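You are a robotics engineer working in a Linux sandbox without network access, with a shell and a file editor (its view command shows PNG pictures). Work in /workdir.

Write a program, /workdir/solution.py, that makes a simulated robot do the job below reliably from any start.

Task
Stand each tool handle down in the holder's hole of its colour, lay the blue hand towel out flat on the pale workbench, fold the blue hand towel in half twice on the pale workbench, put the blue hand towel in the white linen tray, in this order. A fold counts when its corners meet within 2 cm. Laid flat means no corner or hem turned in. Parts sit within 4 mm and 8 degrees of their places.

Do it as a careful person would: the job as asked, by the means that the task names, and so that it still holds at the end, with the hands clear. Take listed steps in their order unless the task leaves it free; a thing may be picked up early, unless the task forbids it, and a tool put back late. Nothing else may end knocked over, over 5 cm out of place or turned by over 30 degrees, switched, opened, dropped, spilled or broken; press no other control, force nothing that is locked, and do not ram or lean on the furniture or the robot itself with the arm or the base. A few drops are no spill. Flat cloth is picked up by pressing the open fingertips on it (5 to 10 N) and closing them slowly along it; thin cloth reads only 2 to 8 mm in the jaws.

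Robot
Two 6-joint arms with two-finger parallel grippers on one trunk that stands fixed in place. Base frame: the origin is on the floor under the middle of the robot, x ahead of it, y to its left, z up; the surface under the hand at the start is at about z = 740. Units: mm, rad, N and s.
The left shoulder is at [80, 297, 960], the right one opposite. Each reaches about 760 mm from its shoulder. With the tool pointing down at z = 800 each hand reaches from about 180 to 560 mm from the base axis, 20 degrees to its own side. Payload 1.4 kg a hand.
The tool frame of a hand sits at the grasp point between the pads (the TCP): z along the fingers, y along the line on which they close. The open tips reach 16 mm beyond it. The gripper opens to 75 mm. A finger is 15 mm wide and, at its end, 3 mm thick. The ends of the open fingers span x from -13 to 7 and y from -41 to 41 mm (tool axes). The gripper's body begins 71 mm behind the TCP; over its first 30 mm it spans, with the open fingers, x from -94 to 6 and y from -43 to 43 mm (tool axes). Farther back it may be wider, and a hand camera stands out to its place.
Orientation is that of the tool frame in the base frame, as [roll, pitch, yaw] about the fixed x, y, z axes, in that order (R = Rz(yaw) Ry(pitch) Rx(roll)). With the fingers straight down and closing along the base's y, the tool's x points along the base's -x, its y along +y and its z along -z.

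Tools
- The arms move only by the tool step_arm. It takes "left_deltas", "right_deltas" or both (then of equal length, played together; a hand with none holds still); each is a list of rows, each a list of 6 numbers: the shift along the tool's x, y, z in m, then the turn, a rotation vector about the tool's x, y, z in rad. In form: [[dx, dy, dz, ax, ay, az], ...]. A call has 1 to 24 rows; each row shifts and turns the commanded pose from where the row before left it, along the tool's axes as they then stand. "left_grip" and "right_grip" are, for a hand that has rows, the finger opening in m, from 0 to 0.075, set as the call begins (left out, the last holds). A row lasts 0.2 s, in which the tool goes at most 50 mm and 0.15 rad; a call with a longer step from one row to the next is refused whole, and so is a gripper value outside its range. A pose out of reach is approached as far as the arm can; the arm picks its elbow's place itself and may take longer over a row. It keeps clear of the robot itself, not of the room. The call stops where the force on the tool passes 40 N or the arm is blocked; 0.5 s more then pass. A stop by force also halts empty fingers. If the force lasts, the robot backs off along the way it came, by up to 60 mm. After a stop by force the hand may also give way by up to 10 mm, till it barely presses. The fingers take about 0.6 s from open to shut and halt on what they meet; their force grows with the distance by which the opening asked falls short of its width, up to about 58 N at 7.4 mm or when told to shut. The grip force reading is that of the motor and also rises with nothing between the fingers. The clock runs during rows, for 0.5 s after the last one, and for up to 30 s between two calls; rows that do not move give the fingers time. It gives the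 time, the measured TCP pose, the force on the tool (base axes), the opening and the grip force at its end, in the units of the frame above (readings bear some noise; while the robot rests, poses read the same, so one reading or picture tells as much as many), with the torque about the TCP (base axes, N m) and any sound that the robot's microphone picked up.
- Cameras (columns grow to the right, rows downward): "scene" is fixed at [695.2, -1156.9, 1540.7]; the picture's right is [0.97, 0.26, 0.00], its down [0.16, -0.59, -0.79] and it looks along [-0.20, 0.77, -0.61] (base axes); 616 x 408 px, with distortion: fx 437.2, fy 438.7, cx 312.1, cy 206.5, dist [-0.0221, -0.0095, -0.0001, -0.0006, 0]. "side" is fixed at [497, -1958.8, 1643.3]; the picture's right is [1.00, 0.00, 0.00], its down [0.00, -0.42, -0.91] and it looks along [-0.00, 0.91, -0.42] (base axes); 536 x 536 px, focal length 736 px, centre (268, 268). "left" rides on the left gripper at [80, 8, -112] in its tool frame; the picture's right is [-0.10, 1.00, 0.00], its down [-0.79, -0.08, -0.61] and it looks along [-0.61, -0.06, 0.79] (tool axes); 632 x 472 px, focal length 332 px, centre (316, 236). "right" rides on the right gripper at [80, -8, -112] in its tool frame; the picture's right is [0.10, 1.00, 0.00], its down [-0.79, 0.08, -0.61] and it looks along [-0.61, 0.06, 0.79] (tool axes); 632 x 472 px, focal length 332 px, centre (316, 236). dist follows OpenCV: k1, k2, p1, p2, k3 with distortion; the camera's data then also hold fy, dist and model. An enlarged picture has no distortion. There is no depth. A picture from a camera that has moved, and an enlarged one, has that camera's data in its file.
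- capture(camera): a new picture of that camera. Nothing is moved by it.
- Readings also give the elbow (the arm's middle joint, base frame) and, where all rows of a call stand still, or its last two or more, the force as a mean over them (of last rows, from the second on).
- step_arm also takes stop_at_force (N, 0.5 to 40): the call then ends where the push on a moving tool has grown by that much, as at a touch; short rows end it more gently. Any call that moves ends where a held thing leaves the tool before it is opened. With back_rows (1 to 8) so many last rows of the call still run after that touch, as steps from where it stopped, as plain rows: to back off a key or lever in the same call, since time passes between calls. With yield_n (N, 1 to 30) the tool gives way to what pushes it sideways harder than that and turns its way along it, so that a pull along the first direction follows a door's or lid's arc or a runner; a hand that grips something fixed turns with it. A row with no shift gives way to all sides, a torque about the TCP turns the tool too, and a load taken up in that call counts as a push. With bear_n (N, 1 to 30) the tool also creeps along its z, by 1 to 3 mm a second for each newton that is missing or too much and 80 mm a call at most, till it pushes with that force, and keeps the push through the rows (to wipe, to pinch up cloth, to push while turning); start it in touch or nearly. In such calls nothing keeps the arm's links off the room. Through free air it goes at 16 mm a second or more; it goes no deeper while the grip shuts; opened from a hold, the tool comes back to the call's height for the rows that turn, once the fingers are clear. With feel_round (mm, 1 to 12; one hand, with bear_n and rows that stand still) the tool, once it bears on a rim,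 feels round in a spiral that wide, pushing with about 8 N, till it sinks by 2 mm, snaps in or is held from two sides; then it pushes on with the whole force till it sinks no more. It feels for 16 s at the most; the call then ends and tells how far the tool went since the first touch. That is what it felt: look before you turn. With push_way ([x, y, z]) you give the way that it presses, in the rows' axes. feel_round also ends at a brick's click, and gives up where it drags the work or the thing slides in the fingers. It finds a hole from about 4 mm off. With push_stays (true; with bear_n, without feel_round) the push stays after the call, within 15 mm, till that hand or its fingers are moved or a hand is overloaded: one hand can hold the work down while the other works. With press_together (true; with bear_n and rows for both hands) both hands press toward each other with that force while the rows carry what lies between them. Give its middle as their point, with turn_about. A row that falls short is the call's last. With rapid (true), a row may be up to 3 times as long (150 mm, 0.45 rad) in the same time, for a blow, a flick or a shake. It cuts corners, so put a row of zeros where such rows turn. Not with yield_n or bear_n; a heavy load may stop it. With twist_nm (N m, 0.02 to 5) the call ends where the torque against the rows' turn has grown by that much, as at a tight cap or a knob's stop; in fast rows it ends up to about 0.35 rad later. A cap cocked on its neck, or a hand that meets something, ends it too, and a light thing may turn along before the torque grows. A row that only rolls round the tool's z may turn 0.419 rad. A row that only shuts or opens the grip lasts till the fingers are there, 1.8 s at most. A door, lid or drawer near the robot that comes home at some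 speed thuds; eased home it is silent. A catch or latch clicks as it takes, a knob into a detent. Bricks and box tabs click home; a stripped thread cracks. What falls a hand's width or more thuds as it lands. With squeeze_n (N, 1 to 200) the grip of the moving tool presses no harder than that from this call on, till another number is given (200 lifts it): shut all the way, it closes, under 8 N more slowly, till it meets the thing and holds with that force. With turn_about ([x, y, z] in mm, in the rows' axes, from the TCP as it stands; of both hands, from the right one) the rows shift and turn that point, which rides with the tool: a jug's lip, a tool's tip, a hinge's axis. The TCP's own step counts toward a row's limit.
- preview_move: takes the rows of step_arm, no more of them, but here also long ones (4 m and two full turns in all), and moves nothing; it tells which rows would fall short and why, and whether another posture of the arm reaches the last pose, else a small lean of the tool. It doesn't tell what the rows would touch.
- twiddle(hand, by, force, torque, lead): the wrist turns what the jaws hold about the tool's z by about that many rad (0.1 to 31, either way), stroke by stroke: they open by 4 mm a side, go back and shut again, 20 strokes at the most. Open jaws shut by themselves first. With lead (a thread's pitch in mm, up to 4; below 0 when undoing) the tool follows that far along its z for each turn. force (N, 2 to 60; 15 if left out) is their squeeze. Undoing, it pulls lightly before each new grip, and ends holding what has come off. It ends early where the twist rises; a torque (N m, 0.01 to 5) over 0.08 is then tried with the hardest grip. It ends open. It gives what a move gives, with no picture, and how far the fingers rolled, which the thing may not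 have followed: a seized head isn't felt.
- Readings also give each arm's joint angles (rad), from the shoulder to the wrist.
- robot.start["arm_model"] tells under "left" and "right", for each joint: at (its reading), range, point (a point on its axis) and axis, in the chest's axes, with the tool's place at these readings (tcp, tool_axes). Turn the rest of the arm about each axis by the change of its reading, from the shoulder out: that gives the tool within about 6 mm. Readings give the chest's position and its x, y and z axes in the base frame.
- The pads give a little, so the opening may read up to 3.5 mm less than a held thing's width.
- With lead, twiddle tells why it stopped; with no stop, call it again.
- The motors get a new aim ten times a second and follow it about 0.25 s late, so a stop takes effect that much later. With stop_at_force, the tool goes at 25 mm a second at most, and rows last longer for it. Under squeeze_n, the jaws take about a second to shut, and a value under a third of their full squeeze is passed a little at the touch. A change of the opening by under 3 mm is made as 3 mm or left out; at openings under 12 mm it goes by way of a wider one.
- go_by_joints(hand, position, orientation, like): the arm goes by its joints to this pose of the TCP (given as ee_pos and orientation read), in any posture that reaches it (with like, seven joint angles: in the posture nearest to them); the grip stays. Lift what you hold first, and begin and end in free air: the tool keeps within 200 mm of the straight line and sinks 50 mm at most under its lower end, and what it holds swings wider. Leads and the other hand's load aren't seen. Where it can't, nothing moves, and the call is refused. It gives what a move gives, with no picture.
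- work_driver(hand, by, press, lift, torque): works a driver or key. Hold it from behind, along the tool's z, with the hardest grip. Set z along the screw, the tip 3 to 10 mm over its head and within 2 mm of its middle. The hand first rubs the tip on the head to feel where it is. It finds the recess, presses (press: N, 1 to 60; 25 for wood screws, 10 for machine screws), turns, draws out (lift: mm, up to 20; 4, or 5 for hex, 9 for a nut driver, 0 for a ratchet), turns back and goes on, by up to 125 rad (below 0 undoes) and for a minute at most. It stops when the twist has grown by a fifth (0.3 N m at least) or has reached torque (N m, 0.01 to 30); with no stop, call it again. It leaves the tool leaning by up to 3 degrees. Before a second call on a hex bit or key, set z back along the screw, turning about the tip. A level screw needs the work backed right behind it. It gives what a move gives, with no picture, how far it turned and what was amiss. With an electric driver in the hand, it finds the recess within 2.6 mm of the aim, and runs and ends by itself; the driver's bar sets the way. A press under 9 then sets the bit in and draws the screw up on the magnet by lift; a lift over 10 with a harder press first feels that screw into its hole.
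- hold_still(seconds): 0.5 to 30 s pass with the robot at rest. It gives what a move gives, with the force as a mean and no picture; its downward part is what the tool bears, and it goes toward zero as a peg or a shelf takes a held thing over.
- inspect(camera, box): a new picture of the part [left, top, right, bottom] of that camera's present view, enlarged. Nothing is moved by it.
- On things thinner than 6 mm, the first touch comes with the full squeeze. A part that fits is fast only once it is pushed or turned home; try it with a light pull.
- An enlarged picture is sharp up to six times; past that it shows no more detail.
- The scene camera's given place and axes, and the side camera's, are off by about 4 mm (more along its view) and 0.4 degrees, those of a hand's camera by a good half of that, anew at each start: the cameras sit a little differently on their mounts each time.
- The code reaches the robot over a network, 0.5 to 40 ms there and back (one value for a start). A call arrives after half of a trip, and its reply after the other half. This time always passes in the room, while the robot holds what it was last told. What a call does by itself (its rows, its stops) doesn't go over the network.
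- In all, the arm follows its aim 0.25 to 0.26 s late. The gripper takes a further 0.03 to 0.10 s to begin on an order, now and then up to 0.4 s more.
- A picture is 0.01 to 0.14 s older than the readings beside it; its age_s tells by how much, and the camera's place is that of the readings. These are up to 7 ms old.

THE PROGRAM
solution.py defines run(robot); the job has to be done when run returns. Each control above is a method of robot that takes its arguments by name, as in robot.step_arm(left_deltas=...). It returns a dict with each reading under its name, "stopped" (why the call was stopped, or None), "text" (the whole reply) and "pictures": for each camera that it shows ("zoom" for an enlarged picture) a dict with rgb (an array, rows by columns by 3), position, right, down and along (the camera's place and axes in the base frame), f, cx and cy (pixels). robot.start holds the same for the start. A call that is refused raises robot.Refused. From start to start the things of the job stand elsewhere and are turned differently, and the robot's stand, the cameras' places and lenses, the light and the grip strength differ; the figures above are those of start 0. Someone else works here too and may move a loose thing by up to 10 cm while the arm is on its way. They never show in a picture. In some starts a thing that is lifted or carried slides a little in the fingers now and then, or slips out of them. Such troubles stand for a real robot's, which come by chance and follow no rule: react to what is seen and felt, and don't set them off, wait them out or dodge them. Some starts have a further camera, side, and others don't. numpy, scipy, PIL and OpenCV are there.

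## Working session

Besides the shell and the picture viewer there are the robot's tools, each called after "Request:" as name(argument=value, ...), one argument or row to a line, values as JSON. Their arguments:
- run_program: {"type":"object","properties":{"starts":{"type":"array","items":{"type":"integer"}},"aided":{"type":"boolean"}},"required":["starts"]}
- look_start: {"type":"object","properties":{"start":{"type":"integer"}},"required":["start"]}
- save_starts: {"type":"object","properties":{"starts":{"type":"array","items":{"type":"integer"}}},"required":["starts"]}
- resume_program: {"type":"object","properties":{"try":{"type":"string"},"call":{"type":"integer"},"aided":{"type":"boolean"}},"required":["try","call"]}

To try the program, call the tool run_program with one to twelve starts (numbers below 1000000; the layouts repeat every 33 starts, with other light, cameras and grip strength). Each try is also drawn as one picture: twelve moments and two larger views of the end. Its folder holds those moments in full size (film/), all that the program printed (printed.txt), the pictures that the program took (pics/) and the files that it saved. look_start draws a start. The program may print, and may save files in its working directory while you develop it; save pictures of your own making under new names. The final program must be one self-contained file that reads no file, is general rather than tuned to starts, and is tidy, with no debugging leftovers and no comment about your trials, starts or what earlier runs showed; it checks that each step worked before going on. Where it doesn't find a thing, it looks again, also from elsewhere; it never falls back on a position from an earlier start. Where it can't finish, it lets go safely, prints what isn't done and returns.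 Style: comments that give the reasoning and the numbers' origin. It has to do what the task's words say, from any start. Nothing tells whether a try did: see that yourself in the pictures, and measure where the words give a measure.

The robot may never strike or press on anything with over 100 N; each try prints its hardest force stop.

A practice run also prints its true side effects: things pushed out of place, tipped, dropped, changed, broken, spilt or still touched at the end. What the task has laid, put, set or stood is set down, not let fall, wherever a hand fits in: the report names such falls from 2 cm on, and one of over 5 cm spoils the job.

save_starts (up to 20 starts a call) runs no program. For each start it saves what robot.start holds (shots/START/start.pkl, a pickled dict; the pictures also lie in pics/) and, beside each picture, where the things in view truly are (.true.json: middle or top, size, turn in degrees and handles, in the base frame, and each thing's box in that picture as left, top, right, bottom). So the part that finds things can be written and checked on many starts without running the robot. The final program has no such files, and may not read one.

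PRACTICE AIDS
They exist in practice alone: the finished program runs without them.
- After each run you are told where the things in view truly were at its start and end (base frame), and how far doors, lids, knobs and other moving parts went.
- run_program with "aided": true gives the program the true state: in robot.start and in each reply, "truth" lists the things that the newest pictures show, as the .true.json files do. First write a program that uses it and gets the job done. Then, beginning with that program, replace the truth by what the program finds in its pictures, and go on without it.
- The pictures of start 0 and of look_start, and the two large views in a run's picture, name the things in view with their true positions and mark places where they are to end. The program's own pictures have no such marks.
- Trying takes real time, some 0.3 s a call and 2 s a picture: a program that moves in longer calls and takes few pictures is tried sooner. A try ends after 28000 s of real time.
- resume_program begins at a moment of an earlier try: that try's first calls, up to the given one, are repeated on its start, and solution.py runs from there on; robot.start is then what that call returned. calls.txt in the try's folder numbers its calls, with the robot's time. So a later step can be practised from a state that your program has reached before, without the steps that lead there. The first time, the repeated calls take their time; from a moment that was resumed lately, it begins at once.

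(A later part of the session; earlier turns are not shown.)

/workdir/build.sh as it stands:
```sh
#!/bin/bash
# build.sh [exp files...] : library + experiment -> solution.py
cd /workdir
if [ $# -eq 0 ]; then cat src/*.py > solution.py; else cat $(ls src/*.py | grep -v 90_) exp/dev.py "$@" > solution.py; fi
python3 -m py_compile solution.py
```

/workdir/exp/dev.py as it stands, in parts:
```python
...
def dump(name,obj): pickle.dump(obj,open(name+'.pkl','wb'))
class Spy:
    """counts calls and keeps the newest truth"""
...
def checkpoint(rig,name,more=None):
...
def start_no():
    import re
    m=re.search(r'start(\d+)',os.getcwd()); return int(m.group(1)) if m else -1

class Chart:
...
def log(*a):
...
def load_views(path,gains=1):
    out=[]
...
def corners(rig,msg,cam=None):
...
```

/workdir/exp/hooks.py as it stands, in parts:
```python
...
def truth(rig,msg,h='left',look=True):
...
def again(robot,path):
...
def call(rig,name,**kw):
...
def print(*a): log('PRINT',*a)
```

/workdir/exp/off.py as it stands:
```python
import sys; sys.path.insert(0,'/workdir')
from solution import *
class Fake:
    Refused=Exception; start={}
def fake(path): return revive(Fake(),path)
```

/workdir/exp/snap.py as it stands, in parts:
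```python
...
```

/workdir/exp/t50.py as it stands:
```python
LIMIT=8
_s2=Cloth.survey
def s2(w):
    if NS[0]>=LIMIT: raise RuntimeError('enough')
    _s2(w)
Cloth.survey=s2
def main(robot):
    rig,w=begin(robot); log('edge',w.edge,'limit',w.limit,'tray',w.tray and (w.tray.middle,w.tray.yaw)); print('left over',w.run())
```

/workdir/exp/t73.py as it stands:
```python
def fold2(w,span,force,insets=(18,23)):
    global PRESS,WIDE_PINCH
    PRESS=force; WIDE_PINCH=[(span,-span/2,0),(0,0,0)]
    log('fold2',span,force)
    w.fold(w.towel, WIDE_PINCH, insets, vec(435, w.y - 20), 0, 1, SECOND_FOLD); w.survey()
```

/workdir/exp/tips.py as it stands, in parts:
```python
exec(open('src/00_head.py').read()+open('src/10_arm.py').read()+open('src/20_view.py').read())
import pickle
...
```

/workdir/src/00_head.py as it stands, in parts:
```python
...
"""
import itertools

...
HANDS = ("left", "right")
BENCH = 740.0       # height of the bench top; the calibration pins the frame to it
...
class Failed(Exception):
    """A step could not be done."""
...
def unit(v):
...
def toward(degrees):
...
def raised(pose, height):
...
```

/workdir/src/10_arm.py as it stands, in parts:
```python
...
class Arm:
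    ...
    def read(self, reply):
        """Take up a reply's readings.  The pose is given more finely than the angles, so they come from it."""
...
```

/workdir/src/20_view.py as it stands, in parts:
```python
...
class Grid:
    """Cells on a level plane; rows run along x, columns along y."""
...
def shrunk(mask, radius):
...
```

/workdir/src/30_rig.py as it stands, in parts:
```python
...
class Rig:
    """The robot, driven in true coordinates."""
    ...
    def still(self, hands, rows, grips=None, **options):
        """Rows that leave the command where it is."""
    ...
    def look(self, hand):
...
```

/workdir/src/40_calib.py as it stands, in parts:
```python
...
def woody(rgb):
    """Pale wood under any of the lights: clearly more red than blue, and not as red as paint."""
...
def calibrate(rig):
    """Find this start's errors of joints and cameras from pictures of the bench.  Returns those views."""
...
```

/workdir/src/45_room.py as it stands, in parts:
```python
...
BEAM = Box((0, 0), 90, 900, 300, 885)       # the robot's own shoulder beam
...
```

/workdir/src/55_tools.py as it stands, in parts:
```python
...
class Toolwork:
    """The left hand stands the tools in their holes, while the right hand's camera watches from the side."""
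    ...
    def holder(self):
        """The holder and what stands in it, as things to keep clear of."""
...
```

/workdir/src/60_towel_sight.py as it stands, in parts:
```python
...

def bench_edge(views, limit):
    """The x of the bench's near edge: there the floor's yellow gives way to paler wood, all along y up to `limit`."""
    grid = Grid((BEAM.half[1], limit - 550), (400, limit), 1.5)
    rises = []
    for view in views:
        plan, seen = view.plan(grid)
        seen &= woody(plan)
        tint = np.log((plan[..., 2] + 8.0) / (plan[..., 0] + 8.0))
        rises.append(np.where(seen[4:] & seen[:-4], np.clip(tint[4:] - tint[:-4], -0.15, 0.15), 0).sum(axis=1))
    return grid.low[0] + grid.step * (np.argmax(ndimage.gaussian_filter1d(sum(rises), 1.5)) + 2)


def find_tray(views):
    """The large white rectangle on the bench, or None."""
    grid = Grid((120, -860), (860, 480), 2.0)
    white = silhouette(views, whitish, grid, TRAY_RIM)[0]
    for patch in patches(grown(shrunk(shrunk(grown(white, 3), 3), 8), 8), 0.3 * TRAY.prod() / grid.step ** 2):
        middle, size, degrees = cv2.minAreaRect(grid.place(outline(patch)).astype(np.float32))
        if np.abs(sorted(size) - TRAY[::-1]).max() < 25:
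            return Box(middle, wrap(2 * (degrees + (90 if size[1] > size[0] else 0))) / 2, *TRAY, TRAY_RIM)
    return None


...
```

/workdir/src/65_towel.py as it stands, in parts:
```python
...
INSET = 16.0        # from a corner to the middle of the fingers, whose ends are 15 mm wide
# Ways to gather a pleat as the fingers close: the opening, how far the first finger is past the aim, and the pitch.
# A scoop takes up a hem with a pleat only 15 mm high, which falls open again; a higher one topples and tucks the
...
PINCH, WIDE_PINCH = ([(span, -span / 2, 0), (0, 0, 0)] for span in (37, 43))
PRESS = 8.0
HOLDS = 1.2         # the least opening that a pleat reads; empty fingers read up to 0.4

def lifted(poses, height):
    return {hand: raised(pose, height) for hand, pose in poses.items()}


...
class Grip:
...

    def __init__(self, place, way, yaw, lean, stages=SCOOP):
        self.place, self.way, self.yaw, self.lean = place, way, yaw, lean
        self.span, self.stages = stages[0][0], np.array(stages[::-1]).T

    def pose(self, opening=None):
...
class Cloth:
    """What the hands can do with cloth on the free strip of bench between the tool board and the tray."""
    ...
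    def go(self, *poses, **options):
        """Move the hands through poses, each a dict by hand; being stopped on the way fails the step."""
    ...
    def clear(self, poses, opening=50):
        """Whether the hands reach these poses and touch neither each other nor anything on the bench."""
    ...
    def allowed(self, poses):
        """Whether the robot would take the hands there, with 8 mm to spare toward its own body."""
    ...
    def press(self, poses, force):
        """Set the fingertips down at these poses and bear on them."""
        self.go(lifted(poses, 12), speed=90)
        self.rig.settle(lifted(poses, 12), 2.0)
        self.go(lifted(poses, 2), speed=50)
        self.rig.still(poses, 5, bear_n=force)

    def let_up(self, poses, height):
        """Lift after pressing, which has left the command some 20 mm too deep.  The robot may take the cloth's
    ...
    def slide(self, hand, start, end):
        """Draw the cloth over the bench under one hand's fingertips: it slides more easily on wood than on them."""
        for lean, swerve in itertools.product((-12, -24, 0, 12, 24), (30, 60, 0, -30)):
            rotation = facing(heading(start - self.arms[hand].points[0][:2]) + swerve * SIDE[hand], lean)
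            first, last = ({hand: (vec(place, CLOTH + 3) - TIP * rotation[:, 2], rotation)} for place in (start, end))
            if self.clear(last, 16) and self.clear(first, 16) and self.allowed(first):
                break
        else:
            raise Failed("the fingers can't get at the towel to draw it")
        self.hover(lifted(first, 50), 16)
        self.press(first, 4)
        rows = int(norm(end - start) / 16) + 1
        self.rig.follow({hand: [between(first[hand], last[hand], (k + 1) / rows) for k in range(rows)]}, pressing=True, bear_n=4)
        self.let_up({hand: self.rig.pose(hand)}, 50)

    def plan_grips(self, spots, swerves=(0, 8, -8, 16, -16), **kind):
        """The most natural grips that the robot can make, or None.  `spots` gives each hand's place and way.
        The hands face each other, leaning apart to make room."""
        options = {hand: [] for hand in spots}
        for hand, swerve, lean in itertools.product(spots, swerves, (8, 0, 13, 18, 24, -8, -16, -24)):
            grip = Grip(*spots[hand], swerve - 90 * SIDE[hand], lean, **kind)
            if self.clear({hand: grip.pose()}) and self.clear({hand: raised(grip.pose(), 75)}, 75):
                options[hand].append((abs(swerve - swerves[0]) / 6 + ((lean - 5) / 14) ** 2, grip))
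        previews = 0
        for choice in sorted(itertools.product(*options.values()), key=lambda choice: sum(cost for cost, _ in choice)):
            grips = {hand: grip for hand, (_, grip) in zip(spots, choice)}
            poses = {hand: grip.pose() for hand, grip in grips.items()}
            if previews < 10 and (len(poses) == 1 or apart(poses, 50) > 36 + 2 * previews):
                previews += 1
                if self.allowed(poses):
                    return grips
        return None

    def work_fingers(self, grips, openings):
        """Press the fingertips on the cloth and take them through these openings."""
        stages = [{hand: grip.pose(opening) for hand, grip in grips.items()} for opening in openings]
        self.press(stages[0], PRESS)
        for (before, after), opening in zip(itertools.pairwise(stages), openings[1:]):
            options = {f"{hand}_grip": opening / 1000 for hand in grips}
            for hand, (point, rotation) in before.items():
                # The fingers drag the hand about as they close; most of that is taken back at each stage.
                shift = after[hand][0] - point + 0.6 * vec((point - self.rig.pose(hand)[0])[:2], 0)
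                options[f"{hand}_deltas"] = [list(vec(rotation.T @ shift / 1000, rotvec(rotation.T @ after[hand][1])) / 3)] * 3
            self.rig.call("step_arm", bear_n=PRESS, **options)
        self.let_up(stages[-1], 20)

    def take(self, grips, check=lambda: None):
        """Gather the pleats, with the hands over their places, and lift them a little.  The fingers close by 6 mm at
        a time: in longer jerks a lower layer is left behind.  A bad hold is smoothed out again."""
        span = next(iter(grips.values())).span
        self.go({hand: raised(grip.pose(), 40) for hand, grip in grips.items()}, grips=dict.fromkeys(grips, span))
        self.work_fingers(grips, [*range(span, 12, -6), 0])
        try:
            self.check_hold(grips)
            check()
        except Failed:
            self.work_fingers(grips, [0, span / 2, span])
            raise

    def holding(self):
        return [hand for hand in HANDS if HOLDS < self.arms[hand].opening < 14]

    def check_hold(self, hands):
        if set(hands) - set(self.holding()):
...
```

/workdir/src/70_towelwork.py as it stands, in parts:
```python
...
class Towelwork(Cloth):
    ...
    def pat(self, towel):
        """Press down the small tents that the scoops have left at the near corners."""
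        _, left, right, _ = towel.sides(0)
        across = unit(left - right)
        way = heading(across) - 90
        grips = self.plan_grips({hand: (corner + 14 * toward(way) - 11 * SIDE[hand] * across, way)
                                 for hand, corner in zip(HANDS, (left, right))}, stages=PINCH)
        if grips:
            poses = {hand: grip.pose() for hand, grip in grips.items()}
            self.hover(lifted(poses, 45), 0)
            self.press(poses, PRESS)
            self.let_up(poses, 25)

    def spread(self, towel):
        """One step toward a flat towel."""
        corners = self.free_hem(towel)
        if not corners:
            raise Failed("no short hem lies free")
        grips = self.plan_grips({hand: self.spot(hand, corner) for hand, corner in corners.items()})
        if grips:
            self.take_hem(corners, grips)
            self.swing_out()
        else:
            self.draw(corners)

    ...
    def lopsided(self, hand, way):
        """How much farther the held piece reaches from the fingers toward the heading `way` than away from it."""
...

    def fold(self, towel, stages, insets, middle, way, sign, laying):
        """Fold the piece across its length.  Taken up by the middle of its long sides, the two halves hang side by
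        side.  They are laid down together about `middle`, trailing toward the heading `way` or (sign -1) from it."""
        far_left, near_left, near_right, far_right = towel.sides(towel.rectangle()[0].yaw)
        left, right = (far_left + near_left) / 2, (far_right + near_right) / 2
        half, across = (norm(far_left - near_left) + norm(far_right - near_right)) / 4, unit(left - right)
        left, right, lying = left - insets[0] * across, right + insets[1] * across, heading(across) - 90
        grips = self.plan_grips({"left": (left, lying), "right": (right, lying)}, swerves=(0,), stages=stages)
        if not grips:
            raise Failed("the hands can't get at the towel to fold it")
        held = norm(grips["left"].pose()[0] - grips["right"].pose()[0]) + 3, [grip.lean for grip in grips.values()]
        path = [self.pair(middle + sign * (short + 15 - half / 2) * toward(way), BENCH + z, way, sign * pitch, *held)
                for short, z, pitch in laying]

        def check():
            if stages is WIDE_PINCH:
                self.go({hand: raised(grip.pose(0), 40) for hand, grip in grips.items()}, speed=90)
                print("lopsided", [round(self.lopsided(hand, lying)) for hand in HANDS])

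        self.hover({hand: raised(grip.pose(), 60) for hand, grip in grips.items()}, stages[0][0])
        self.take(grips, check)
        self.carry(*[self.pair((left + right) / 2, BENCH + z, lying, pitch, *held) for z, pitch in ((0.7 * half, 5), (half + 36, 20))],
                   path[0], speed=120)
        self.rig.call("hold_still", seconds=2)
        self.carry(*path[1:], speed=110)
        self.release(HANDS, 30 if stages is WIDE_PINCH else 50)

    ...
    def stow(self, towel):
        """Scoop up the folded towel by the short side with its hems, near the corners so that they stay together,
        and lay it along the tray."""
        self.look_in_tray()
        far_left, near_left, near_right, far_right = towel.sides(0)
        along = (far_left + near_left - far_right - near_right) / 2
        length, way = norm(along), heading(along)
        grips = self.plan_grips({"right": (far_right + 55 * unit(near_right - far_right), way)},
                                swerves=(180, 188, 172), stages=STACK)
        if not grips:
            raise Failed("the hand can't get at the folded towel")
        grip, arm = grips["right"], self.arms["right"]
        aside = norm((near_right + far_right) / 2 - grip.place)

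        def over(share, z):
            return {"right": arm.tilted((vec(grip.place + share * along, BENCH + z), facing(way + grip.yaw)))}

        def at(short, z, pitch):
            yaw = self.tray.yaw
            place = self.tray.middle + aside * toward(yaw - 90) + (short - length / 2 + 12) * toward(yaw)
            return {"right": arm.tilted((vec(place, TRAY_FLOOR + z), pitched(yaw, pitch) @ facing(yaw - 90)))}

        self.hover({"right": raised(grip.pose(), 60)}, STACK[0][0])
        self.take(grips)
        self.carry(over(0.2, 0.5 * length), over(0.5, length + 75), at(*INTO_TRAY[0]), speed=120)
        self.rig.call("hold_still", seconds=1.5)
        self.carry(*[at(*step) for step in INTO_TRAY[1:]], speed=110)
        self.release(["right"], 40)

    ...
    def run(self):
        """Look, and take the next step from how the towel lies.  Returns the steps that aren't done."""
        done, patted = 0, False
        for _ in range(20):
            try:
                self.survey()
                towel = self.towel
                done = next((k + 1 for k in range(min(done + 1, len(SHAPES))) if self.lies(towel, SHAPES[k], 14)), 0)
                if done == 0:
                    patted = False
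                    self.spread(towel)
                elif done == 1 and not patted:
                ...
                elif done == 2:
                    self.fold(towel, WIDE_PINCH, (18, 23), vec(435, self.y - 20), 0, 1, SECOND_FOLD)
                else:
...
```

View /tmp/m.png

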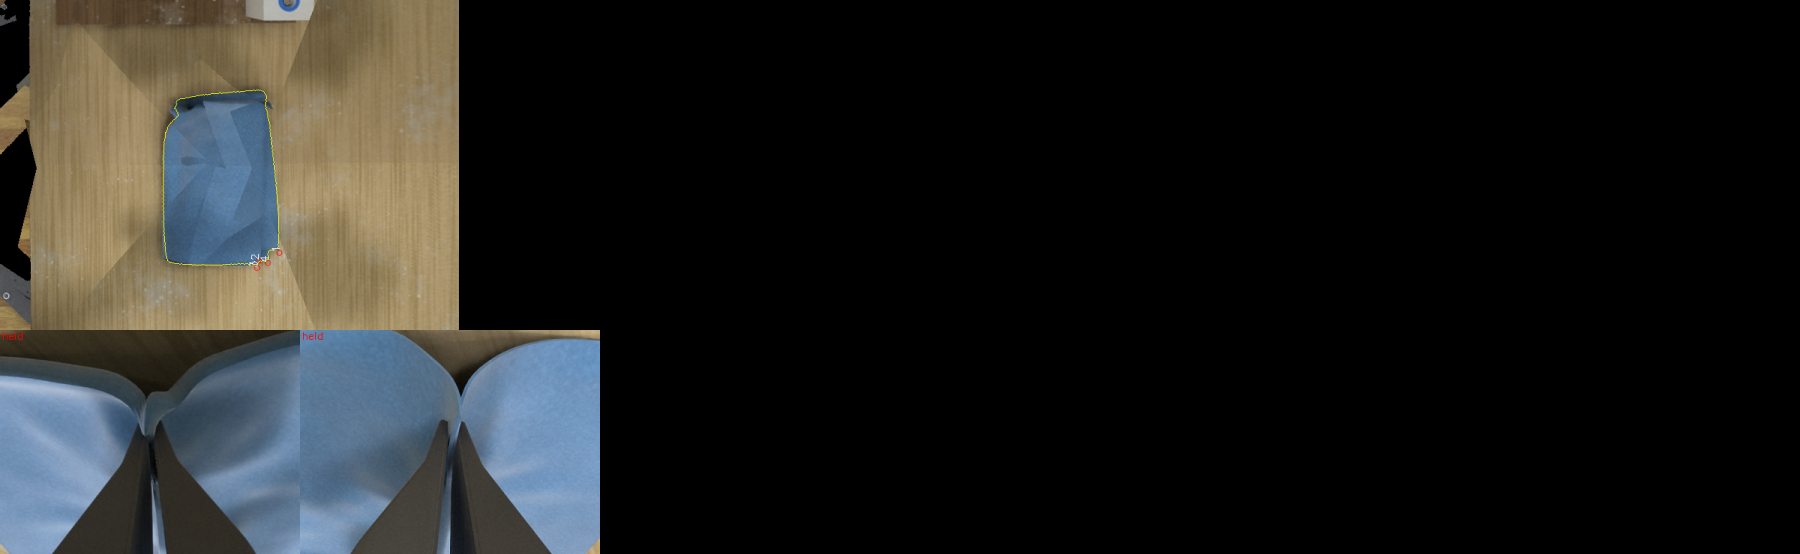

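```bash
cd /workdir && for d in runs/09[5-9]_* runs/10*_* runs/11[01]_*; do echo "== $(basename $d)"; grep -E "probe|  up |held|pairs" $d/log.txt | grep -v "^ *!" | sed -E 's/\[\[.*\]\] //; s/array//g; s/ +/ /g' | cut -c1-130 | head -7; done 2>/dev/null | head -120
```

```text
== 095_start337
 held [2.2]
 190 taken open 0.49 top 760.0 pairs 14 18 spread 280
 held [4.2]
 205 taken open 0.47 top 775.0 pairs 12 31 spread 255
 held [3.2]
 222 taken open 0.48 top 769.0 pairs 6 29 spread 257
 held [1.9]
== 096_start337
 held [2.9, 3.5]
 194 taken open 0.43 top 779.0 pairs 14 13 spread 255
 209 open 0.27 top 773.0 pairs 30 13 spread 41
 214 tray open 0.27 top 773.0 pairs 30 13 spread 41
 held [3.8]
 228 taken open 0.26 top 775.0 pairs 21 5 spread 23
 239 tray open 0.27 top 774.0 pairs 28 12 spread 33
== 097_start337
 held [1.9, 2.2]
 195 taken open 0.43 top 773.0 pairs 13 14 spread 284
 199 hanging open 0.27 top 923.0 pairs 223 86 spread 278
 203 down open 0.31 top 787.0 pairs 183 101 spread 234
 215 open 0.32 top 786.0 pairs 184 98 spread 235
== 098_start337
 held [2.2, 3.5]
 193 taken open 0.45 top 768.0 pairs 9 21 spread 259
 197 hanging open 0.12 top 917.0 pairs 5 38 spread 63
 200 down open 0.26 top 771.0 pairs 7 14 spread 26
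 203 released open 0.27 top 771.0 pairs 7 15 spread 26
== 099_start337
apart 26.016094739441748 held 197.40505486205316
 held [3.5, 8.3]
 190 taken open 0.43 top 770.0 pairs 13 10 spread 259
 194 hanging open 0.08 top 926.0 pairs 25 13 spread 40
 198 released open 0.28 top 768.0 pairs 27 10 spread 34
== 100_start337
apart 32.20857575916341 held 205.85339359617274
 held [0.0, 2.2]
 193 taken open 0.48 top 777.0 pairs 8 11 spread 263
== 101_start337
 held [1.6, 1.6]
 192 taken open 0.47 top 776.0 pairs 22 19 spread 271
 196 hang open 0.15 top 1036.0 pairs 366 112 spread 366
 198 out open 0.41 top 849.0 pairs 311 114 spread 311
 201 mid open 0.34 top 837.0 pairs 288 114 spread 300
 202 x open 0.29 top 779.0 pairs 273 113 spread 301
 203 down open 0.29 top 779.0 pairs 273 113 spread 301
== 102_start337
== 103_start330
apart 94 held 268 half 236
 held [2.1, 2.2]
 127 taken open 0.92 top 760.0 pairs 425 436 spread 524
== 104_start330
 held [0.0, 2.1]
 128 taken open 0.96 top 785.0 pairs 467 449 spread 545
== 105_start330
 held [2.2, 2.1]
 133 taken open 0.95 top 786.0 pairs 446 447 spread 532
== 106_start330
 held [2.2, 2.0]
 128 taken open 0.97 top 785.0 pairs 446 447 spread 532
== 107_start337
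 probe right (37, 34, 31, 28, 25, 19, 13, 0) lean 8 F 8 off(v,u) [-0.2 2.5]
== 108_start337
 probe right (40, 34, 28, 22, 16, 12, 8, 4, 0) lean 8 F 8 off(v,u) [0.2 0.4]
== 109_start337
 probe right (43, 37, 31, 25, 19, 13, 0) lean 8 F 8 off(v,u) [-1.3 2.6]
 up 3.5 top [ 19. -22.] bottom [ 13. -20.]
== 110_start337
apart 31 held 199 half 147
 held [1.9, 3.5]
 196 taken open 0.45 top 778.0 pairs 8 5 spread 263
== 111_start337
apart 31 held 199 half 147
 held [3.5, 2.9]
 196 taken open 0.45 top 781.0 pairs 8 11 spread 261
```

```bash
cd /workdir && cat >> exp/t73.py <<'Q'
_call2=Rig.call; TR={}
def call2(rig,name,**kw):
    r=_call2(rig,name,**kw)
    if name=='step_arm' and 'bear_n' in kw and TR.get('on'):
        rig.look('right'); c=np.array(rig.robot.truth['blue hand towel']['own_corners'])[:,:2]@toward(TR['way'])
        p=np.array([rig.pose(h)[0] for h in HANDS]); v=p[:,:2]@toward(TR['way'])
        if 'c0' not in TR: TR['c0'],TR['v0']=c,v
        d=c-TR['c0']; log('     open',[rig.arms[h].opening for h in HANDS],'top',d[[3,2]].round(),'low',d[[0,1]].round(),'hands',v-TR['v0'],'z',p[:,2],'Fz',[rig.arms[h].force[2] for h in HANDS])
    return r
Rig.call=call2
Q
cat > exp/m.py <<'Q'
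def main(robot):
    rig,w=again(robot,'112_start404/cp_06'); TR.update(on=1,way=-29); fold2(w,43,22)
Q
./build.sh exp/snap.py exp/hooks.py exp/t73.py exp/m.py
```

```text
(no output)
```

Request:
resume_program(
  try="112_start404",
  call=164,
  aided=true,
)

```text
start 404: the program ran to its end; ended at 264 s after 48 calls; force stops 0; side effects: none; picture: runs/118_start404/film.png
truly, at the start (base frame, mm): clay tool holder middle [512.0, 240.0, 771.0], turned -90.0 degrees; red round brush middle [252.0, 245.0, 767.0], turned 135.0 degrees; blue flat brush middle [297.0, 246.0, 767.0], turned 135.0 degrees; green loop tool middle [342.0, 243.0, 767.0], turned 134.0 degrees; yellow ball tool middle [387.0, 245.0, 767.0], turned 139.0 degrees; black paddle tool middle [432.0, 244.0, 767.0], turned 137.0 degrees; blue hand towel middle [371.0, -158.0, 757.0], its own corners [[438.0, -135.0, 741.0], [466.0, -221.0, 789.0], [339.0, -273.0, 741.0], [176.0, -81.0, 734.0]], 35% lying open; pale workbench top [532.0, -150.0, 740.0], turned -90.0 degrees; kit tray top [407.0, -575.0, 744.0], turned -104.0 degrees; tool rest middle [342.0, 274.0, 757.0], turned -90.0 degrees; tool board middle [387.0, 240.0, 744.0], turned -90.0 degrees
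truly, at the end (base frame, mm): clay tool holder middle [512.0, 240.0, 771.0], turned -90.0 degrees; red round brush middle [252.0, 245.0, 767.0], turned 135.0 degrees; blue flat brush middle [297.0, 246.0, 767.0], turned 135.0 degrees; green loop tool middle [342.0, 243.0, 767.0], turned 134.0 degrees; yellow ball tool middle [387.0, 245.0, 767.0], turned 139.0 degrees; black paddle tool middle [432.0, 244.0, 767.0], turned 137.0 degrees; blue hand towel middle [448.0, -89.0, 745.0], its own corners [[513.0, -203.0, 742.0], [513.0, -200.0, 744.0], [510.0, -209.0, 742.0], [506.0, -208.0, 741.0]], 27% lying open; pale workbench top [532.0, -150.0, 740.0], turned -90.0 degrees; kit tray top [407.0, -575.0, 744.0], turned -104.0 degrees; tool board middle [387.0, 240.0, 744.0], turned -90.0 degrees; tool rest middle [342.0, 274.0, 757.0], turned -90.0 degrees
```

```bash
cd /workdir && ./v2.sh | sed 's/np.float64//g'; grep -B1 "CHECKPOINT 06" runs/112_start404/log.txt
```

```text
fold2 43 22
  take [(array([485.,  24.]), -29, -90.0, 13), (array([ 390., -145.]), -29, 90.0, 13)]
     open [42.5, 42.8] top [0. 0.] low [0. 0.] hands [0. 0.] z [757.  760.6] Fz [(7.02), (13.9)]
     open [35.6, 35.3] top [ 5. -3.] low [ 4. -1.] hands [1.8 0.7] z [756.2 760.5] Fz [(15.2), (20.6)]
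     open [30.1, 29.8] top [10. -7.] low [ 9. -5.] hands [2.2 1. ] z [755.2 760.6] Fz [(16.9), (23.2)]
   ! 183 ['stopped in row 3 (left hand): the held thing left the tool; the commanded pose is now the measured one']
     open [23.2, 22.9] top [ 13. -10.] low [13. -8.] hands [2.1 2.3] z [759.4 762.8] Fz [(1.7), (3.7)]
     open [17.4, 18.9] top [ 15. -13.] low [ 15. -10.] hands [4.4 1.9] z [758.1 761.6] Fz [(6.4), (11.0)]
     open [12.7, 11.8] top [ 19. -15.] low [ 18. -11.] hands [11.7  2.1] z [757.7 760.9] Fz [(9.7), (20.7)]
     open [1.9, 3.1] top [ 22. -14.] low [ 21. -11.] hands [10.2  1.8] z [756.5 760.5] Fz [(14.8), (22.6)]
PRINT lopsided [12, -1]
  held [1.9, 3.1]
   197 taken [[274, -102, 741], [488, -222, 741], [483, -229, 741], [271, -107, 741]] open 0.43 top 796.0 pairs 6 9 spread 246
   01 212 open 0.27 top 767.0 rect [447.5 -85.3] 87 [236.4 148.7] stray 5 area 35418.0 edges [4, 10, 4, 9]
   212     [[513, -203, 742], [513, -200, 744], [510, -209, 742], [506, -208, 741]] open 0.27 top 767.0 pairs 9 10 spread 11
CHECKPOINT 01 call 212 clock 263.6
   164     [[256, -84, 741], [509, -230, 741], [507, -242, 741], [250, -92, 741]] open 0.51 top 756.0 pairs 10 12 spread 298
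CHECKPOINT 06 call 164 clock 213.3
```

```bash
cd /workdir && head -8 runs/112_start407/log.txt | cut -c1-160; grep -h "^edge" runs/*/log.txt | cut -c1-60 | sort | uniq -c | sort -rn | head -30; cat > /tmp/e.py <<'Q'
exec(open('/workdir/exp/off.py').read())
views=load_views('112_start407/views_cal')
grid = Grid((120, -500), (450, 300), 1.0)
ch=Chart(views,grid,BENCH); cv2.imwrite('/tmp/m.png',ch.rgb[...,::-1])
limit=165
grid = Grid((BEAM.half[1], limit - 550), (400, limit), 1.5)
rises = []
for view in views:
    plan, seen = view.plan(grid)
    seen &= woody(plan)
    tint = np.log((plan[..., 2] + 8.0) / (plan[..., 0] + 8.0))
    rises.append(np.where(seen[4:] & seen[:-4], np.clip(tint[4:] - tint[:-4], -0.15, 0.15), 0).sum(axis=1))
s=ndimage.gaussian_filter1d(sum(rises), 1.5)
print([(round(150+1.5*(k+2)),round(s[k])) for k in range(0,len(s),4)])
Q
python3 /tmp/e.py
```

```text
PRINT calibrated: pictures agree within 0.89 mm
CHECKPOINT cal call 24 clock 21.6
edge 303.0 limit 242.04596840051966 tray (array([ 397.7, -481.8]), -5.710594177246094)
   01 34 open 0.35 top 802.0 rect [346.2 -51.7] 5 [295.3 184.8] stray 61 area 47875.0 edges [102, 145, 252, 268]
   34     [[438, -35, 741], [466, -121, 789], [339, -173, 741], [176, 19, 734]] open 0.35 top 802.0 pairs 268 145 spread 327
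CHECKPOINT 01 call 34 clock 45.0
   preview 35 left hand would fall short: row 23, 24 (row 23: the arm would meet the robot's body; short by 15.0 mm and 0.017 rad; no clear posture reaches the 
   preview 36 left hand would fall short: row 23, 24 (row 23: the arm would meet the robot's body; short by 16.0 mm and 0.0 rad; no clear posture reaches the la
      1 edge 303.0 limit 242.04596840051966 tray (array([ 397.7, -48
      1 edge 228.0 y -64.73503213261583 tray (array([ 422.5, -487.8]
      1 edge 226.5 limit 134.02861634088381 tray (array([ 421.2, -48
      1 edge 217.5 y -68.64080919385589 tray (array([ 453. , -448.4]
      1 edge 216.0 limit 130.39481097860397 tray (array([ 453.4, -44
      1 edge 183.0 y -14.88438914249241 tray (array([ 426., -393.]),
      1 edge 183.0 limit 182.91639413217763 tray (array([ 423.9, -39
      1 edge 181.5 y 38.54466093994915 tray (array([ 375., -346.]), 
      1 edge 181.5 limit 140.4913254612497 tray None
      1 edge 180.0 limit 235.2317457934352 tray (array([ 373.8, -345
      1 edge 180.0 limit 176.52238303111352 tray (array([ 412.2, -39
      1 edge 178.5 y -21.054804656458373 tray (array([ 412.5, -396.7
      1 edge 171.0 limit 136.01365221363844 tray (array([ 415.9, -43
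      1 edge 169.5 y -60.95399136571535 tray (array([ 414.8, -439. ]
```

View /tmp/m.png

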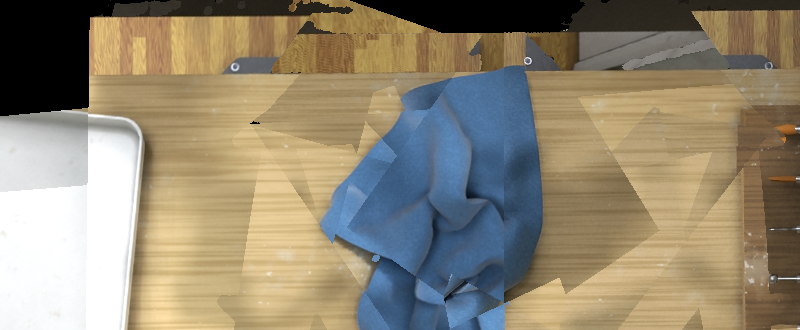

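```bash
cd /workdir && rm -f log.txt; cat > /tmp/e.py <<'Q'
exec(open('/workdir/exp/off.py').read())
import glob,builtins,re
P=builtins.print
def edge2(views,limit):
    grid = Grid((BEAM.half[1], limit - 550), (400, limit), 1.5)
    across=np.zeros(grid.shape[0]); count=np.zeros(grid.shape[0]); tints=np.zeros(grid.shape[0])
    for view in views:
        plan, seen = view.plan(grid)
        seen = shrunk(seen & woody(plan),1)
        grey=np.log(plan[...,1]+8.0)
        both=seen[:,2:]&seen[:,:-2]
        across+=(np.minimum(np.abs(grey[:,2:]-grey[:,:-2]),0.1)*both).sum(axis=1); count+=both.sum(axis=1)
    r=across/np.maximum(count,1); ok=count>50
    # best split into rough and smooth
    x=grid.low[0]+grid.step*np.arange(len(r)); x,r=x[ok],r[ok]
    c=np.cumsum(r-r.mean())[:-1]; n=np.arange(1,len(r)); s=c/np.sqrt(n*(len(r)-n))
    k=s.argmax(); return x[k+1],r[:k].mean(),r[k:].mean()
seen=set()
for f in sorted(glob.glob('/workdir/runs/*/views_cal.pkl')):
    n=int(re.search(r'start(\d+)',f).group(1))
    if n in seen: continue
    seen.add(n); views=load_views(f); lay=n%33
    limit=(135 if lay in(0,9,15,20,26,2,8,24) else 235 if lay in(7,11,28) else 185)-20
    P(n,237 if lay in(0,9,15,20,26) else 187,'old',bench_edge(views,limit),'new',np.round(edge2(views,limit),3).tolist())
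Q
python3 /tmp/e.py
```

```text
0 237 old 217.5 new [219.0, 0.053, 0.013]
1 187 old 178.5 new [180.0, 0.045, 0.011]
2 187 old 172.5 new [174.0, 0.049, 0.017]
3 187 old 177.0 new [178.5, 0.052, 0.022]
10 187 old 175.5 new [177.0, 0.055, 0.013]
11 187 old 190.5 new [193.5, 0.054, 0.015]
12 187 old 190.5 new [192.0, 0.047, 0.019]
13 187 old 172.5 new [174.0, 0.051, 0.014]
14 187 old 171.0 new [174.0, 0.053, 0.014]
15 237 old 225.0 new [226.5, 0.053, 0.021]
4 187 old 175.5 new [177.0, 0.059, 0.015]
5 187 old 186.0 new [189.0, 0.042, 0.014]
6 187 old 186.0 new [187.5, 0.046, 0.012]
7 187 old 181.5 new [183.0, 0.044, 0.014]
8 187 old 183.0 new [184.5, 0.053, 0.013]
9 237 old 226.5 new [228.0, 0.047, 0.021]
100 187 old 180.0 new [183.0, 0.049, 0.011]
133 187 old 181.5 new [183.0, 0.054, 0.012]
166 187 old 180.0 new [183.0, 0.043, 0.014]
199 187 old 180.0 new [181.5, 0.048, 0.019]
34 187 old 180.0 new [183.0, 0.05, 0.014]
67 187 old 181.5 new [184.5, 0.056, 0.011]
198 237 old 217.5 new [219.0, 0.052, 0.012]
232 187 old 181.5 new [183.0, 0.057, 0.013]
266 187 old 174.0 new [175.5, 0.059, 0.015]
300 187 old 175.5 new [177.0, 0.05, 0.02]
334 187 old 175.5 new [177.0, 0.052, 0.013]
372 237 old 223.5 new [225.0, 0.061, 0.02]
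200 187 old 171.0 new [172.5, 0.053, 0.022]
201 187 old 178.5 new [180.0, 0.056, 0.016]
202 187 old 174.0 new [177.0, 0.054, 0.018]
203 187 old 186.0 new [187.5, 0.049, 0.014]
330 237 old 217.5 new [219.0, 0.049, 0.012]
332 187 old 169.5 new [171.0, 0.043, 0.018]
333 187 old 178.5 new [180.0, 0.055, 0.016]
335 187 old 183.0 new [186.0, 0.053, 0.018]
337 187 old 181.5 new [183.0, 0.062, 0.015]
339 237 old 228.0 new [229.5, 0.058, 0.016]
399 187 old 180.0 new [181.5, 0.051, 0.014]
404 187 old 181.5 new [183.0, 0.046, 0.02]
405 237 old 226.5 new [228.0, 0.046, 0.018]
407 187 old 190.5 new [192.0, 0.056, 0.012]
```

```bash
cd /workdir && python3 - <<'Q'
import re
def sub(path,old,new,count=1):
    s=open(path).read(); assert old in s,(path,old[:60]); open(path,'w').write(s.replace(old,new,count))
p='src/60_towel_sight.py'; s=open(p).read()
a=s.index('def bench_edge'); b=s.index('def find_tray')
s=s[:a]+'''def bench_edge(views, limit):
    """The x of the bench's near edge, for y up to `limit`.  The bench's grain runs along that edge and the floor's
    boards run across it, so the floor is three times as streaky along y."""
    grid = Grid((BEAM.half[1], limit - 550), (400, limit), 1.5)
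    streaks, counts = np.zeros((2, grid.shape[0]))
    for view in views:
        plan, seen = view.plan(grid)
        seen, grey = shrunk(seen & woody(plan), 1), np.log(plan[..., 1] + 8.0)
        seen = seen[:, 2:] & seen[:, :-2]
        streaks += (np.minimum(np.abs(grey[:, 2:] - grey[:, :-2]), 0.1) * seen).sum(axis=1)
        counts += seen.sum(axis=1)
    rows = np.flatnonzero(counts > 50)
    streaks, before = streaks[rows] / counts[rows], np.arange(1, len(rows))
    step = np.cumsum(streaks - streaks.mean())[:-1] / np.sqrt(before * before[::-1])
    return grid.low[0] + grid.step * rows[step.argmax()]


'''+s[b:]
open(p,'w').write(s)

p='src/65_towel.py'; s=open(p).read()
a=s.index('# Ways to gather a pleat'); b=s.index('def lifted')
s=s[:a]+'''# A way to gather a pleat: the push on the fingertips, the least opening that a good hold reads, and the stages of
# closing: the opening, how far the first finger is past the aim, and the pitch.  Empty fingers read up to 0.4 mm,
# a pleat of one layer about 2, of two layers 3 to 4 and of four layers 7 or more.
Gather = collections.namedtuple("Gather", "push reads stages")
# A scoop takes up a hem with a pleat only 15 mm high, which falls open again; a higher one topples and tucks the
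# hem in.  One finger starts on the bench beside the hem, the other on the cloth, and they meet half way.
SCOOP = Gather(8, 1.2, [(37, -4, 2.5), (0, 14.5, 3.5)])
# The folded towel is 4 mm thick.  The pitch just makes up for that, so the first finger pushes all four hems.
STACK = Gather(15, 5.5, [(52, -6, 4), (34, 9, 6), (16, 18, 9), (0, 26, 9)])
# In a pinch both fingers are on the cloth.  A second layer buckles with the first only under a firm push,
# and needs a higher pleat to reach between the pads.
PINCH = Gather(8, 1.2, [(37, -18.5, 0), (0, 0, 0)])
DOUBLE_PINCH = Gather(22, 1.2, [(43, -21.5, 0), (0, 0, 0)])


'''+s[b:]
open(p,'w').write(s)
sub('src/00_head.py','import itertools','import collections\nimport itertools')
sub(p,'''yaw, lean, stages=SCOOP):
        self.place, self.way, self.yaw, self.lean = place, way, yaw, lean
        self.span, self.stages = stages[0][0], np.array(stages[::-1]).T''','''yaw, lean, gather):
        self.place, self.way, self.yaw, self.lean, self.gather = place, way, yaw, lean, gather
        self.span, self.stages = gather.stages[0][0], np.array(gather.stages[::-1]).T''')
sub(p,'''        self.rig.still(poses, 5, bear_n=force)
''','''        self.rig.still(poses, 8 if force > 10 else 5, bear_n=force)
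''')
sub(p,'''            if self.clear(last, 16) and self.clear(first, 16) and self.allowed(first):''','''            if all(self.clear(poses, 16) for poses in (first, last, lifted(first, 50), lifted(last, 50))) and self.allowed(first):''')
sub(p,'''        self.let_up({hand: self.rig.pose(hand)}, 50)''','''        self.let_up({hand: self.rig.pose(hand)}, 30)''')
sub(p,'def plan_grips(self, spots, swerves=(0, 8, -8, 16, -16), **kind):','def plan_grips(self, spots, gather, swerves=(0, 8, -8, 16, -16)):')
sub(p,'lean, **kind)','lean, gather)')
sub(p,'''        self.press(stages[0], PRESS)
''','''        push = next(iter(grips.values())).gather.push
        self.press(stages[0], push)
''')
sub(p,'''            self.rig.call("step_arm", bear_n=PRESS, **options)
''','''            if self.rig.call("step_arm", bear_n=push, **options)["stopped"]:
                self.rig.still(grips, 8, bear_n=push)       # the robot took the cloth's buckling for a slip, and let up
''')
sub(p,'''        try:
            self.check_hold(grips)
            check()
        except Failed:
            self.work_fingers(grips, [0, span / 2, span])
            raise

    def holding(self):
        return [hand for hand in HANDS if HOLDS < self.arms[hand].opening < 14]
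''','''        try:
            if any(self.arms[hand].opening < grip.gather.reads for hand, grip in grips.items()):
                raise Failed("the fingers have missed the cloth, or a layer of it")
            check()
        except Failed:
            self.work_fingers(grips, [0, span / 2, span])
            raise

    def holding(self):
        return [hand for hand in HANDS if SCOOP.reads < self.arms[hand].opening < 16]
''')
p='src/70_towelwork.py'
sub(p,"for hand, corner in zip(HANDS, (left, right))}, stages=PINCH)","for hand, corner in zip(HANDS, (left, right))}, PINCH)")
sub(p,"self.press(poses, PRESS)","self.press(poses, PINCH.push)")
sub(p,"for hand, corner in corners.items()})\n","for hand, corner in corners.items()}, SCOOP)\n")
sub(p,"def fold(self, towel, stages, insets,","def fold(self, towel, gather, insets,")
sub(p,"swerves=(0,), stages=stages)","gather, swerves=(0,))")
sub(p,'''            if stages is WIDE_PINCH:
                self.go({hand: raised(grip.pose(0), 40) for hand, grip in grips.items()}, speed=90)
                print("lopsided", [round(self.lopsided(hand, lying)) for hand in HANDS])
''','''            if gather is DOUBLE_PINCH:
                if self.arms["right"].opening < 2.7:
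                    raise Failed("the fingers have missed the lower layer")
                print("lopsided", [round(self.lopsided(hand, lying)) for hand in HANDS])
''')
sub(p,"for hand, grip in grips.items()}, stages[0][0])","for hand, grip in grips.items()}, grips[\"left\"].span)")
sub(p,"30 if stages is WIDE_PINCH else 50","30 if gather is DOUBLE_PINCH else 50")
sub(p,'''(far_right + 55 * unit(near_right - far_right), way)},
                                swerves=(180, 188, 172), stages=STACK)''','''(far_right + 60 * unit(near_right - far_right), way)}, STACK, swerves=(180, 188, 172))''')
sub(p,"STACK[0][0])","grip.span)")
sub(p,"towel, WIDE_PINCH, (18","towel, DOUBLE_PINCH, (18")
sub(p,"(short - length / 2 + 12)","(short - length / 2 + 22)")
Q
grep -n "PRESS\|HOLDS\|WIDE" src/*.py; sed -i 's/^LIMIT=8/LIMIT=10/' exp/t50.py; cat > exp/full.py <<'Q'
LIMIT=11
_s2=Cloth.survey
def s2(w):
    if NS[0]>=LIMIT: raise RuntimeError('enough')
    _s2(w)
Cloth.survey=s2
def main(robot):
    rig=Rig(Spy(robot)); views=calibrate(rig); checkpoint(rig,'cal'); dump('views_cal',[w.__dict__ for w in views])
    tools=Toolwork(rig,views); log('tools left',tools.run(),rig.robot.n)
    w=Towelwork(rig,views,tools.holder()); log('edge',w.edge,'limit',w.limit); print('left over',w.run())
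Q
./build.sh exp/snap.py exp/hooks.py exp/full.py
```

```text
(no output)
```

Request:
run_program(
  starts=[408,411,420],
  aided=true,
)

```text
start 408: the program ran to its end; ended at 451 s after 352 calls; force stops 0; side effects: none; picture: runs/119_start408/film.png
truly, at the start (base frame, mm): clay tool holder middle [512.0, 290.0, 771.0], turned -90.0 degrees; red round brush middle [252.0, 295.0, 767.0], turned 135.0 degrees; blue flat brush middle [297.0, 296.0, 767.0], turned 135.0 degrees; green loop tool middle [342.0, 293.0, 767.0], turned 134.0 degrees; yellow ball tool middle [387.0, 295.0, 767.0], turned 139.0 degrees; black paddle tool middle [432.0, 294.0, 767.0], turned 137.0 degrees; blue hand towel middle [371.0, -108.0, 757.0], its own corners [[438.0, -85.0, 741.0], [466.0, -171.0, 789.0], [339.0, -223.0, 741.0], [176.0, -31.0, 734.0]], 35% lying open; pale workbench top [532.0, -100.0, 740.0], turned -90.0 degrees; kit tray top [385.0, -413.0, 744.0], turned -101.0 degrees; tool rest middle [342.0, 324.0, 757.0], turned -90.0 degrees; tool board middle [387.0, 290.0, 744.0], turned -90.0 degrees
truly, at the end (base frame, mm): clay tool holder middle [512.0, 290.0, 771.0], turned -90.0 degrees; red round brush middle [512.0, 326.0, 833.0], turned 1.0 degrees; blue flat brush middle [512.0, 218.0, 832.0], turned 0.0 degrees; green loop tool middle [512.0, 361.0, 835.0], turned -4.0 degrees; yellow ball tool middle [512.0, 254.0, 833.0], turned 0.0 degrees; black paddle tool middle [512.0, 290.0, 834.0], turned 0.0 degrees; blue hand towel middle [372.0, -404.0, 749.0], its own corners [[256.0, -455.0, 746.0], [253.0, -452.0, 750.0], [242.0, -439.0, 746.0], [254.0, -445.0, 745.0]], 26% lying open; pale workbench top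 [532.0, -100.0, 740.0], turned -90.0 degrees; kit tray top [385.0, -413.0, 744.0], turned -101.0 degrees; tool rest middle [340.0, 324.0, 757.0], turned -90.0 degrees; tool board middle [387.0, 290.0, 744.0], turned -90.0 degrees; white linen tray middle [385.0, -413.0, 755.0], turned -101.0 degrees; teal t-shirt middle [736.0, -522.0, 770.0], its own corners (two of the hem, then the upper outer ends) [[753.0, -600.0, 741.0], [776.0, -515.0, 747.0], [819.0, -496.0, 741.0], [679.0, -610.0, 741.0]], the middle of its top edge [713.0, -430.0, 742.0], 17% lying open

start 411: the program ran to its end; ended at 517 s after 406 calls; force stops 0; side effects: none; picture: runs/119_start411/film.png
truly, at the start (base frame, mm): clay tool holder middle [562.0, 240.0, 771.0], turned -90.0 degrees; red round brush middle [302.0, 245.0, 767.0], turned 135.0 degrees; blue flat brush middle [347.0, 246.0, 767.0], turned 135.0 degrees; green loop tool middle [392.0, 243.0, 767.0], turned 134.0 degrees; yellow ball tool middle [437.0, 245.0, 767.0], turned 139.0 degrees; black paddle tool middle [482.0, 244.0, 767.0], turned 137.0 degrees; blue hand towel middle [421.0, -159.0, 757.0], its own corners [[488.0, -135.0, 741.0], [516.0, -221.0, 789.0], [389.0, -273.0, 741.0], [226.0, -81.0, 734.0]], 35% lying open; pale workbench top [582.0, -150.0, 740.0], turned -90.0 degrees; kit tray top [478.0, -478.0, 744.0], turned -101.0 degrees; tool rest middle [392.0, 274.0, 757.0], turned -90.0 degrees; tool board middle [437.0, 240.0, 744.0], turned -90.0 degrees
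truly, at the end (base frame, mm): clay tool holder middle [562.0, 240.0, 771.0], turned -90.0 degrees; red round brush middle [562.0, 276.0, 833.0], turned 0.0 degrees; blue flat brush middle [561.0, 168.0, 832.0], turned -1.0 degrees; green loop tool middle [562.0, 312.0, 835.0], turned 0.0 degrees; yellow ball tool middle [561.0, 203.0, 833.0], turned 3.0 degrees; black paddle tool middle [562.0, 240.0, 834.0], turned -2.0 degrees; blue hand towel middle [372.0, 7.0, 749.0], its own corners [[535.0, 111.0, 745.0], [548.0, 72.0, 741.0], [369.0, -186.0, 741.0], [402.0, -154.0, 741.0]], 40% lying open; pale workbench top [582.0, -150.0, 740.0], turned -90.0 degrees; kit tray top [478.0, -478.0, 744.0], turned -101.0 degrees; tool board middle [437.0, 240.0, 744.0], turned -90.0 degrees; tool rest middle [389.0, 275.0, 757.0], turned -90.0 degrees; white linen tray middle [478.0, -478.0, 755.0], turned -101.0 degrees

start 420: the program ran to its end; ended at 460 s after 346 calls; force stops 0; side effects: none; picture: runs/119_start420/film.png
truly, at the start (base frame, mm): clay tool holder middle [512.0, 240.0, 771.0], turned -90.0 degrees; red round brush middle [252.0, 245.0, 767.0], turned 135.0 degrees; blue flat brush middle [297.0, 246.0, 767.0], turned 135.0 degrees; green loop tool middle [342.0, 243.0, 767.0], turned 134.0 degrees; yellow ball tool middle [387.0, 245.0, 767.0], turned 139.0 degrees; black paddle tool middle [432.0, 244.0, 767.0], turned 137.0 degrees; blue hand towel middle [371.0, -158.0, 757.0], its own corners [[438.0, -135.0, 741.0], [466.0, -221.0, 789.0], [339.0, -273.0, 741.0], [176.0, -81.0, 734.0]], 35% lying open; pale workbench top [532.0, -150.0, 740.0], turned -90.0 degrees; kit tray top [400.0, -524.0, 744.0],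 turned -95.0 degrees; tool rest middle [342.0, 274.0, 757.0], turned -90.0 degrees; tool board middle [387.0, 240.0, 744.0], turned -90.0 degrees
truly, at the end (base frame, mm): clay tool holder middle [512.0, 240.0, 771.0], turned -90.0 degrees; red round brush middle [512.0, 276.0, 833.0], turned 1.0 degrees; blue flat brush middle [512.0, 168.0, 832.0], turned -1.0 degrees; green loop tool middle [512.0, 312.0, 835.0], turned 0.0 degrees; yellow ball tool middle [512.0, 204.0, 833.0], turned 0.0 degrees; black paddle tool middle [512.0, 240.0, 834.0], turned 1.0 degrees; blue hand towel middle [472.0, -70.0, 741.0], its own corners [[712.0, 72.0, 741.0], [706.0, -219.0, 741.0], [232.0, -213.0, 741.0], [241.0, 83.0, 741.0]], 100% lying open; pale workbench top [532.0, -150.0, 740.0], turned -90.0 degrees; kit tray top [400.0, -524.0, 744.0], turned -95.0 degrees; tool board middle [387.0, 240.0, 744.0], turned -90.0 degrees; tool rest middle [339.0, 274.0, 757.0], turned -90.0 degrees
truly, parts that move: door lever turns from 0 (shut) to 40 (open) degrees: -0 at the start, -0 to -0 on the way, -0 at the end
```

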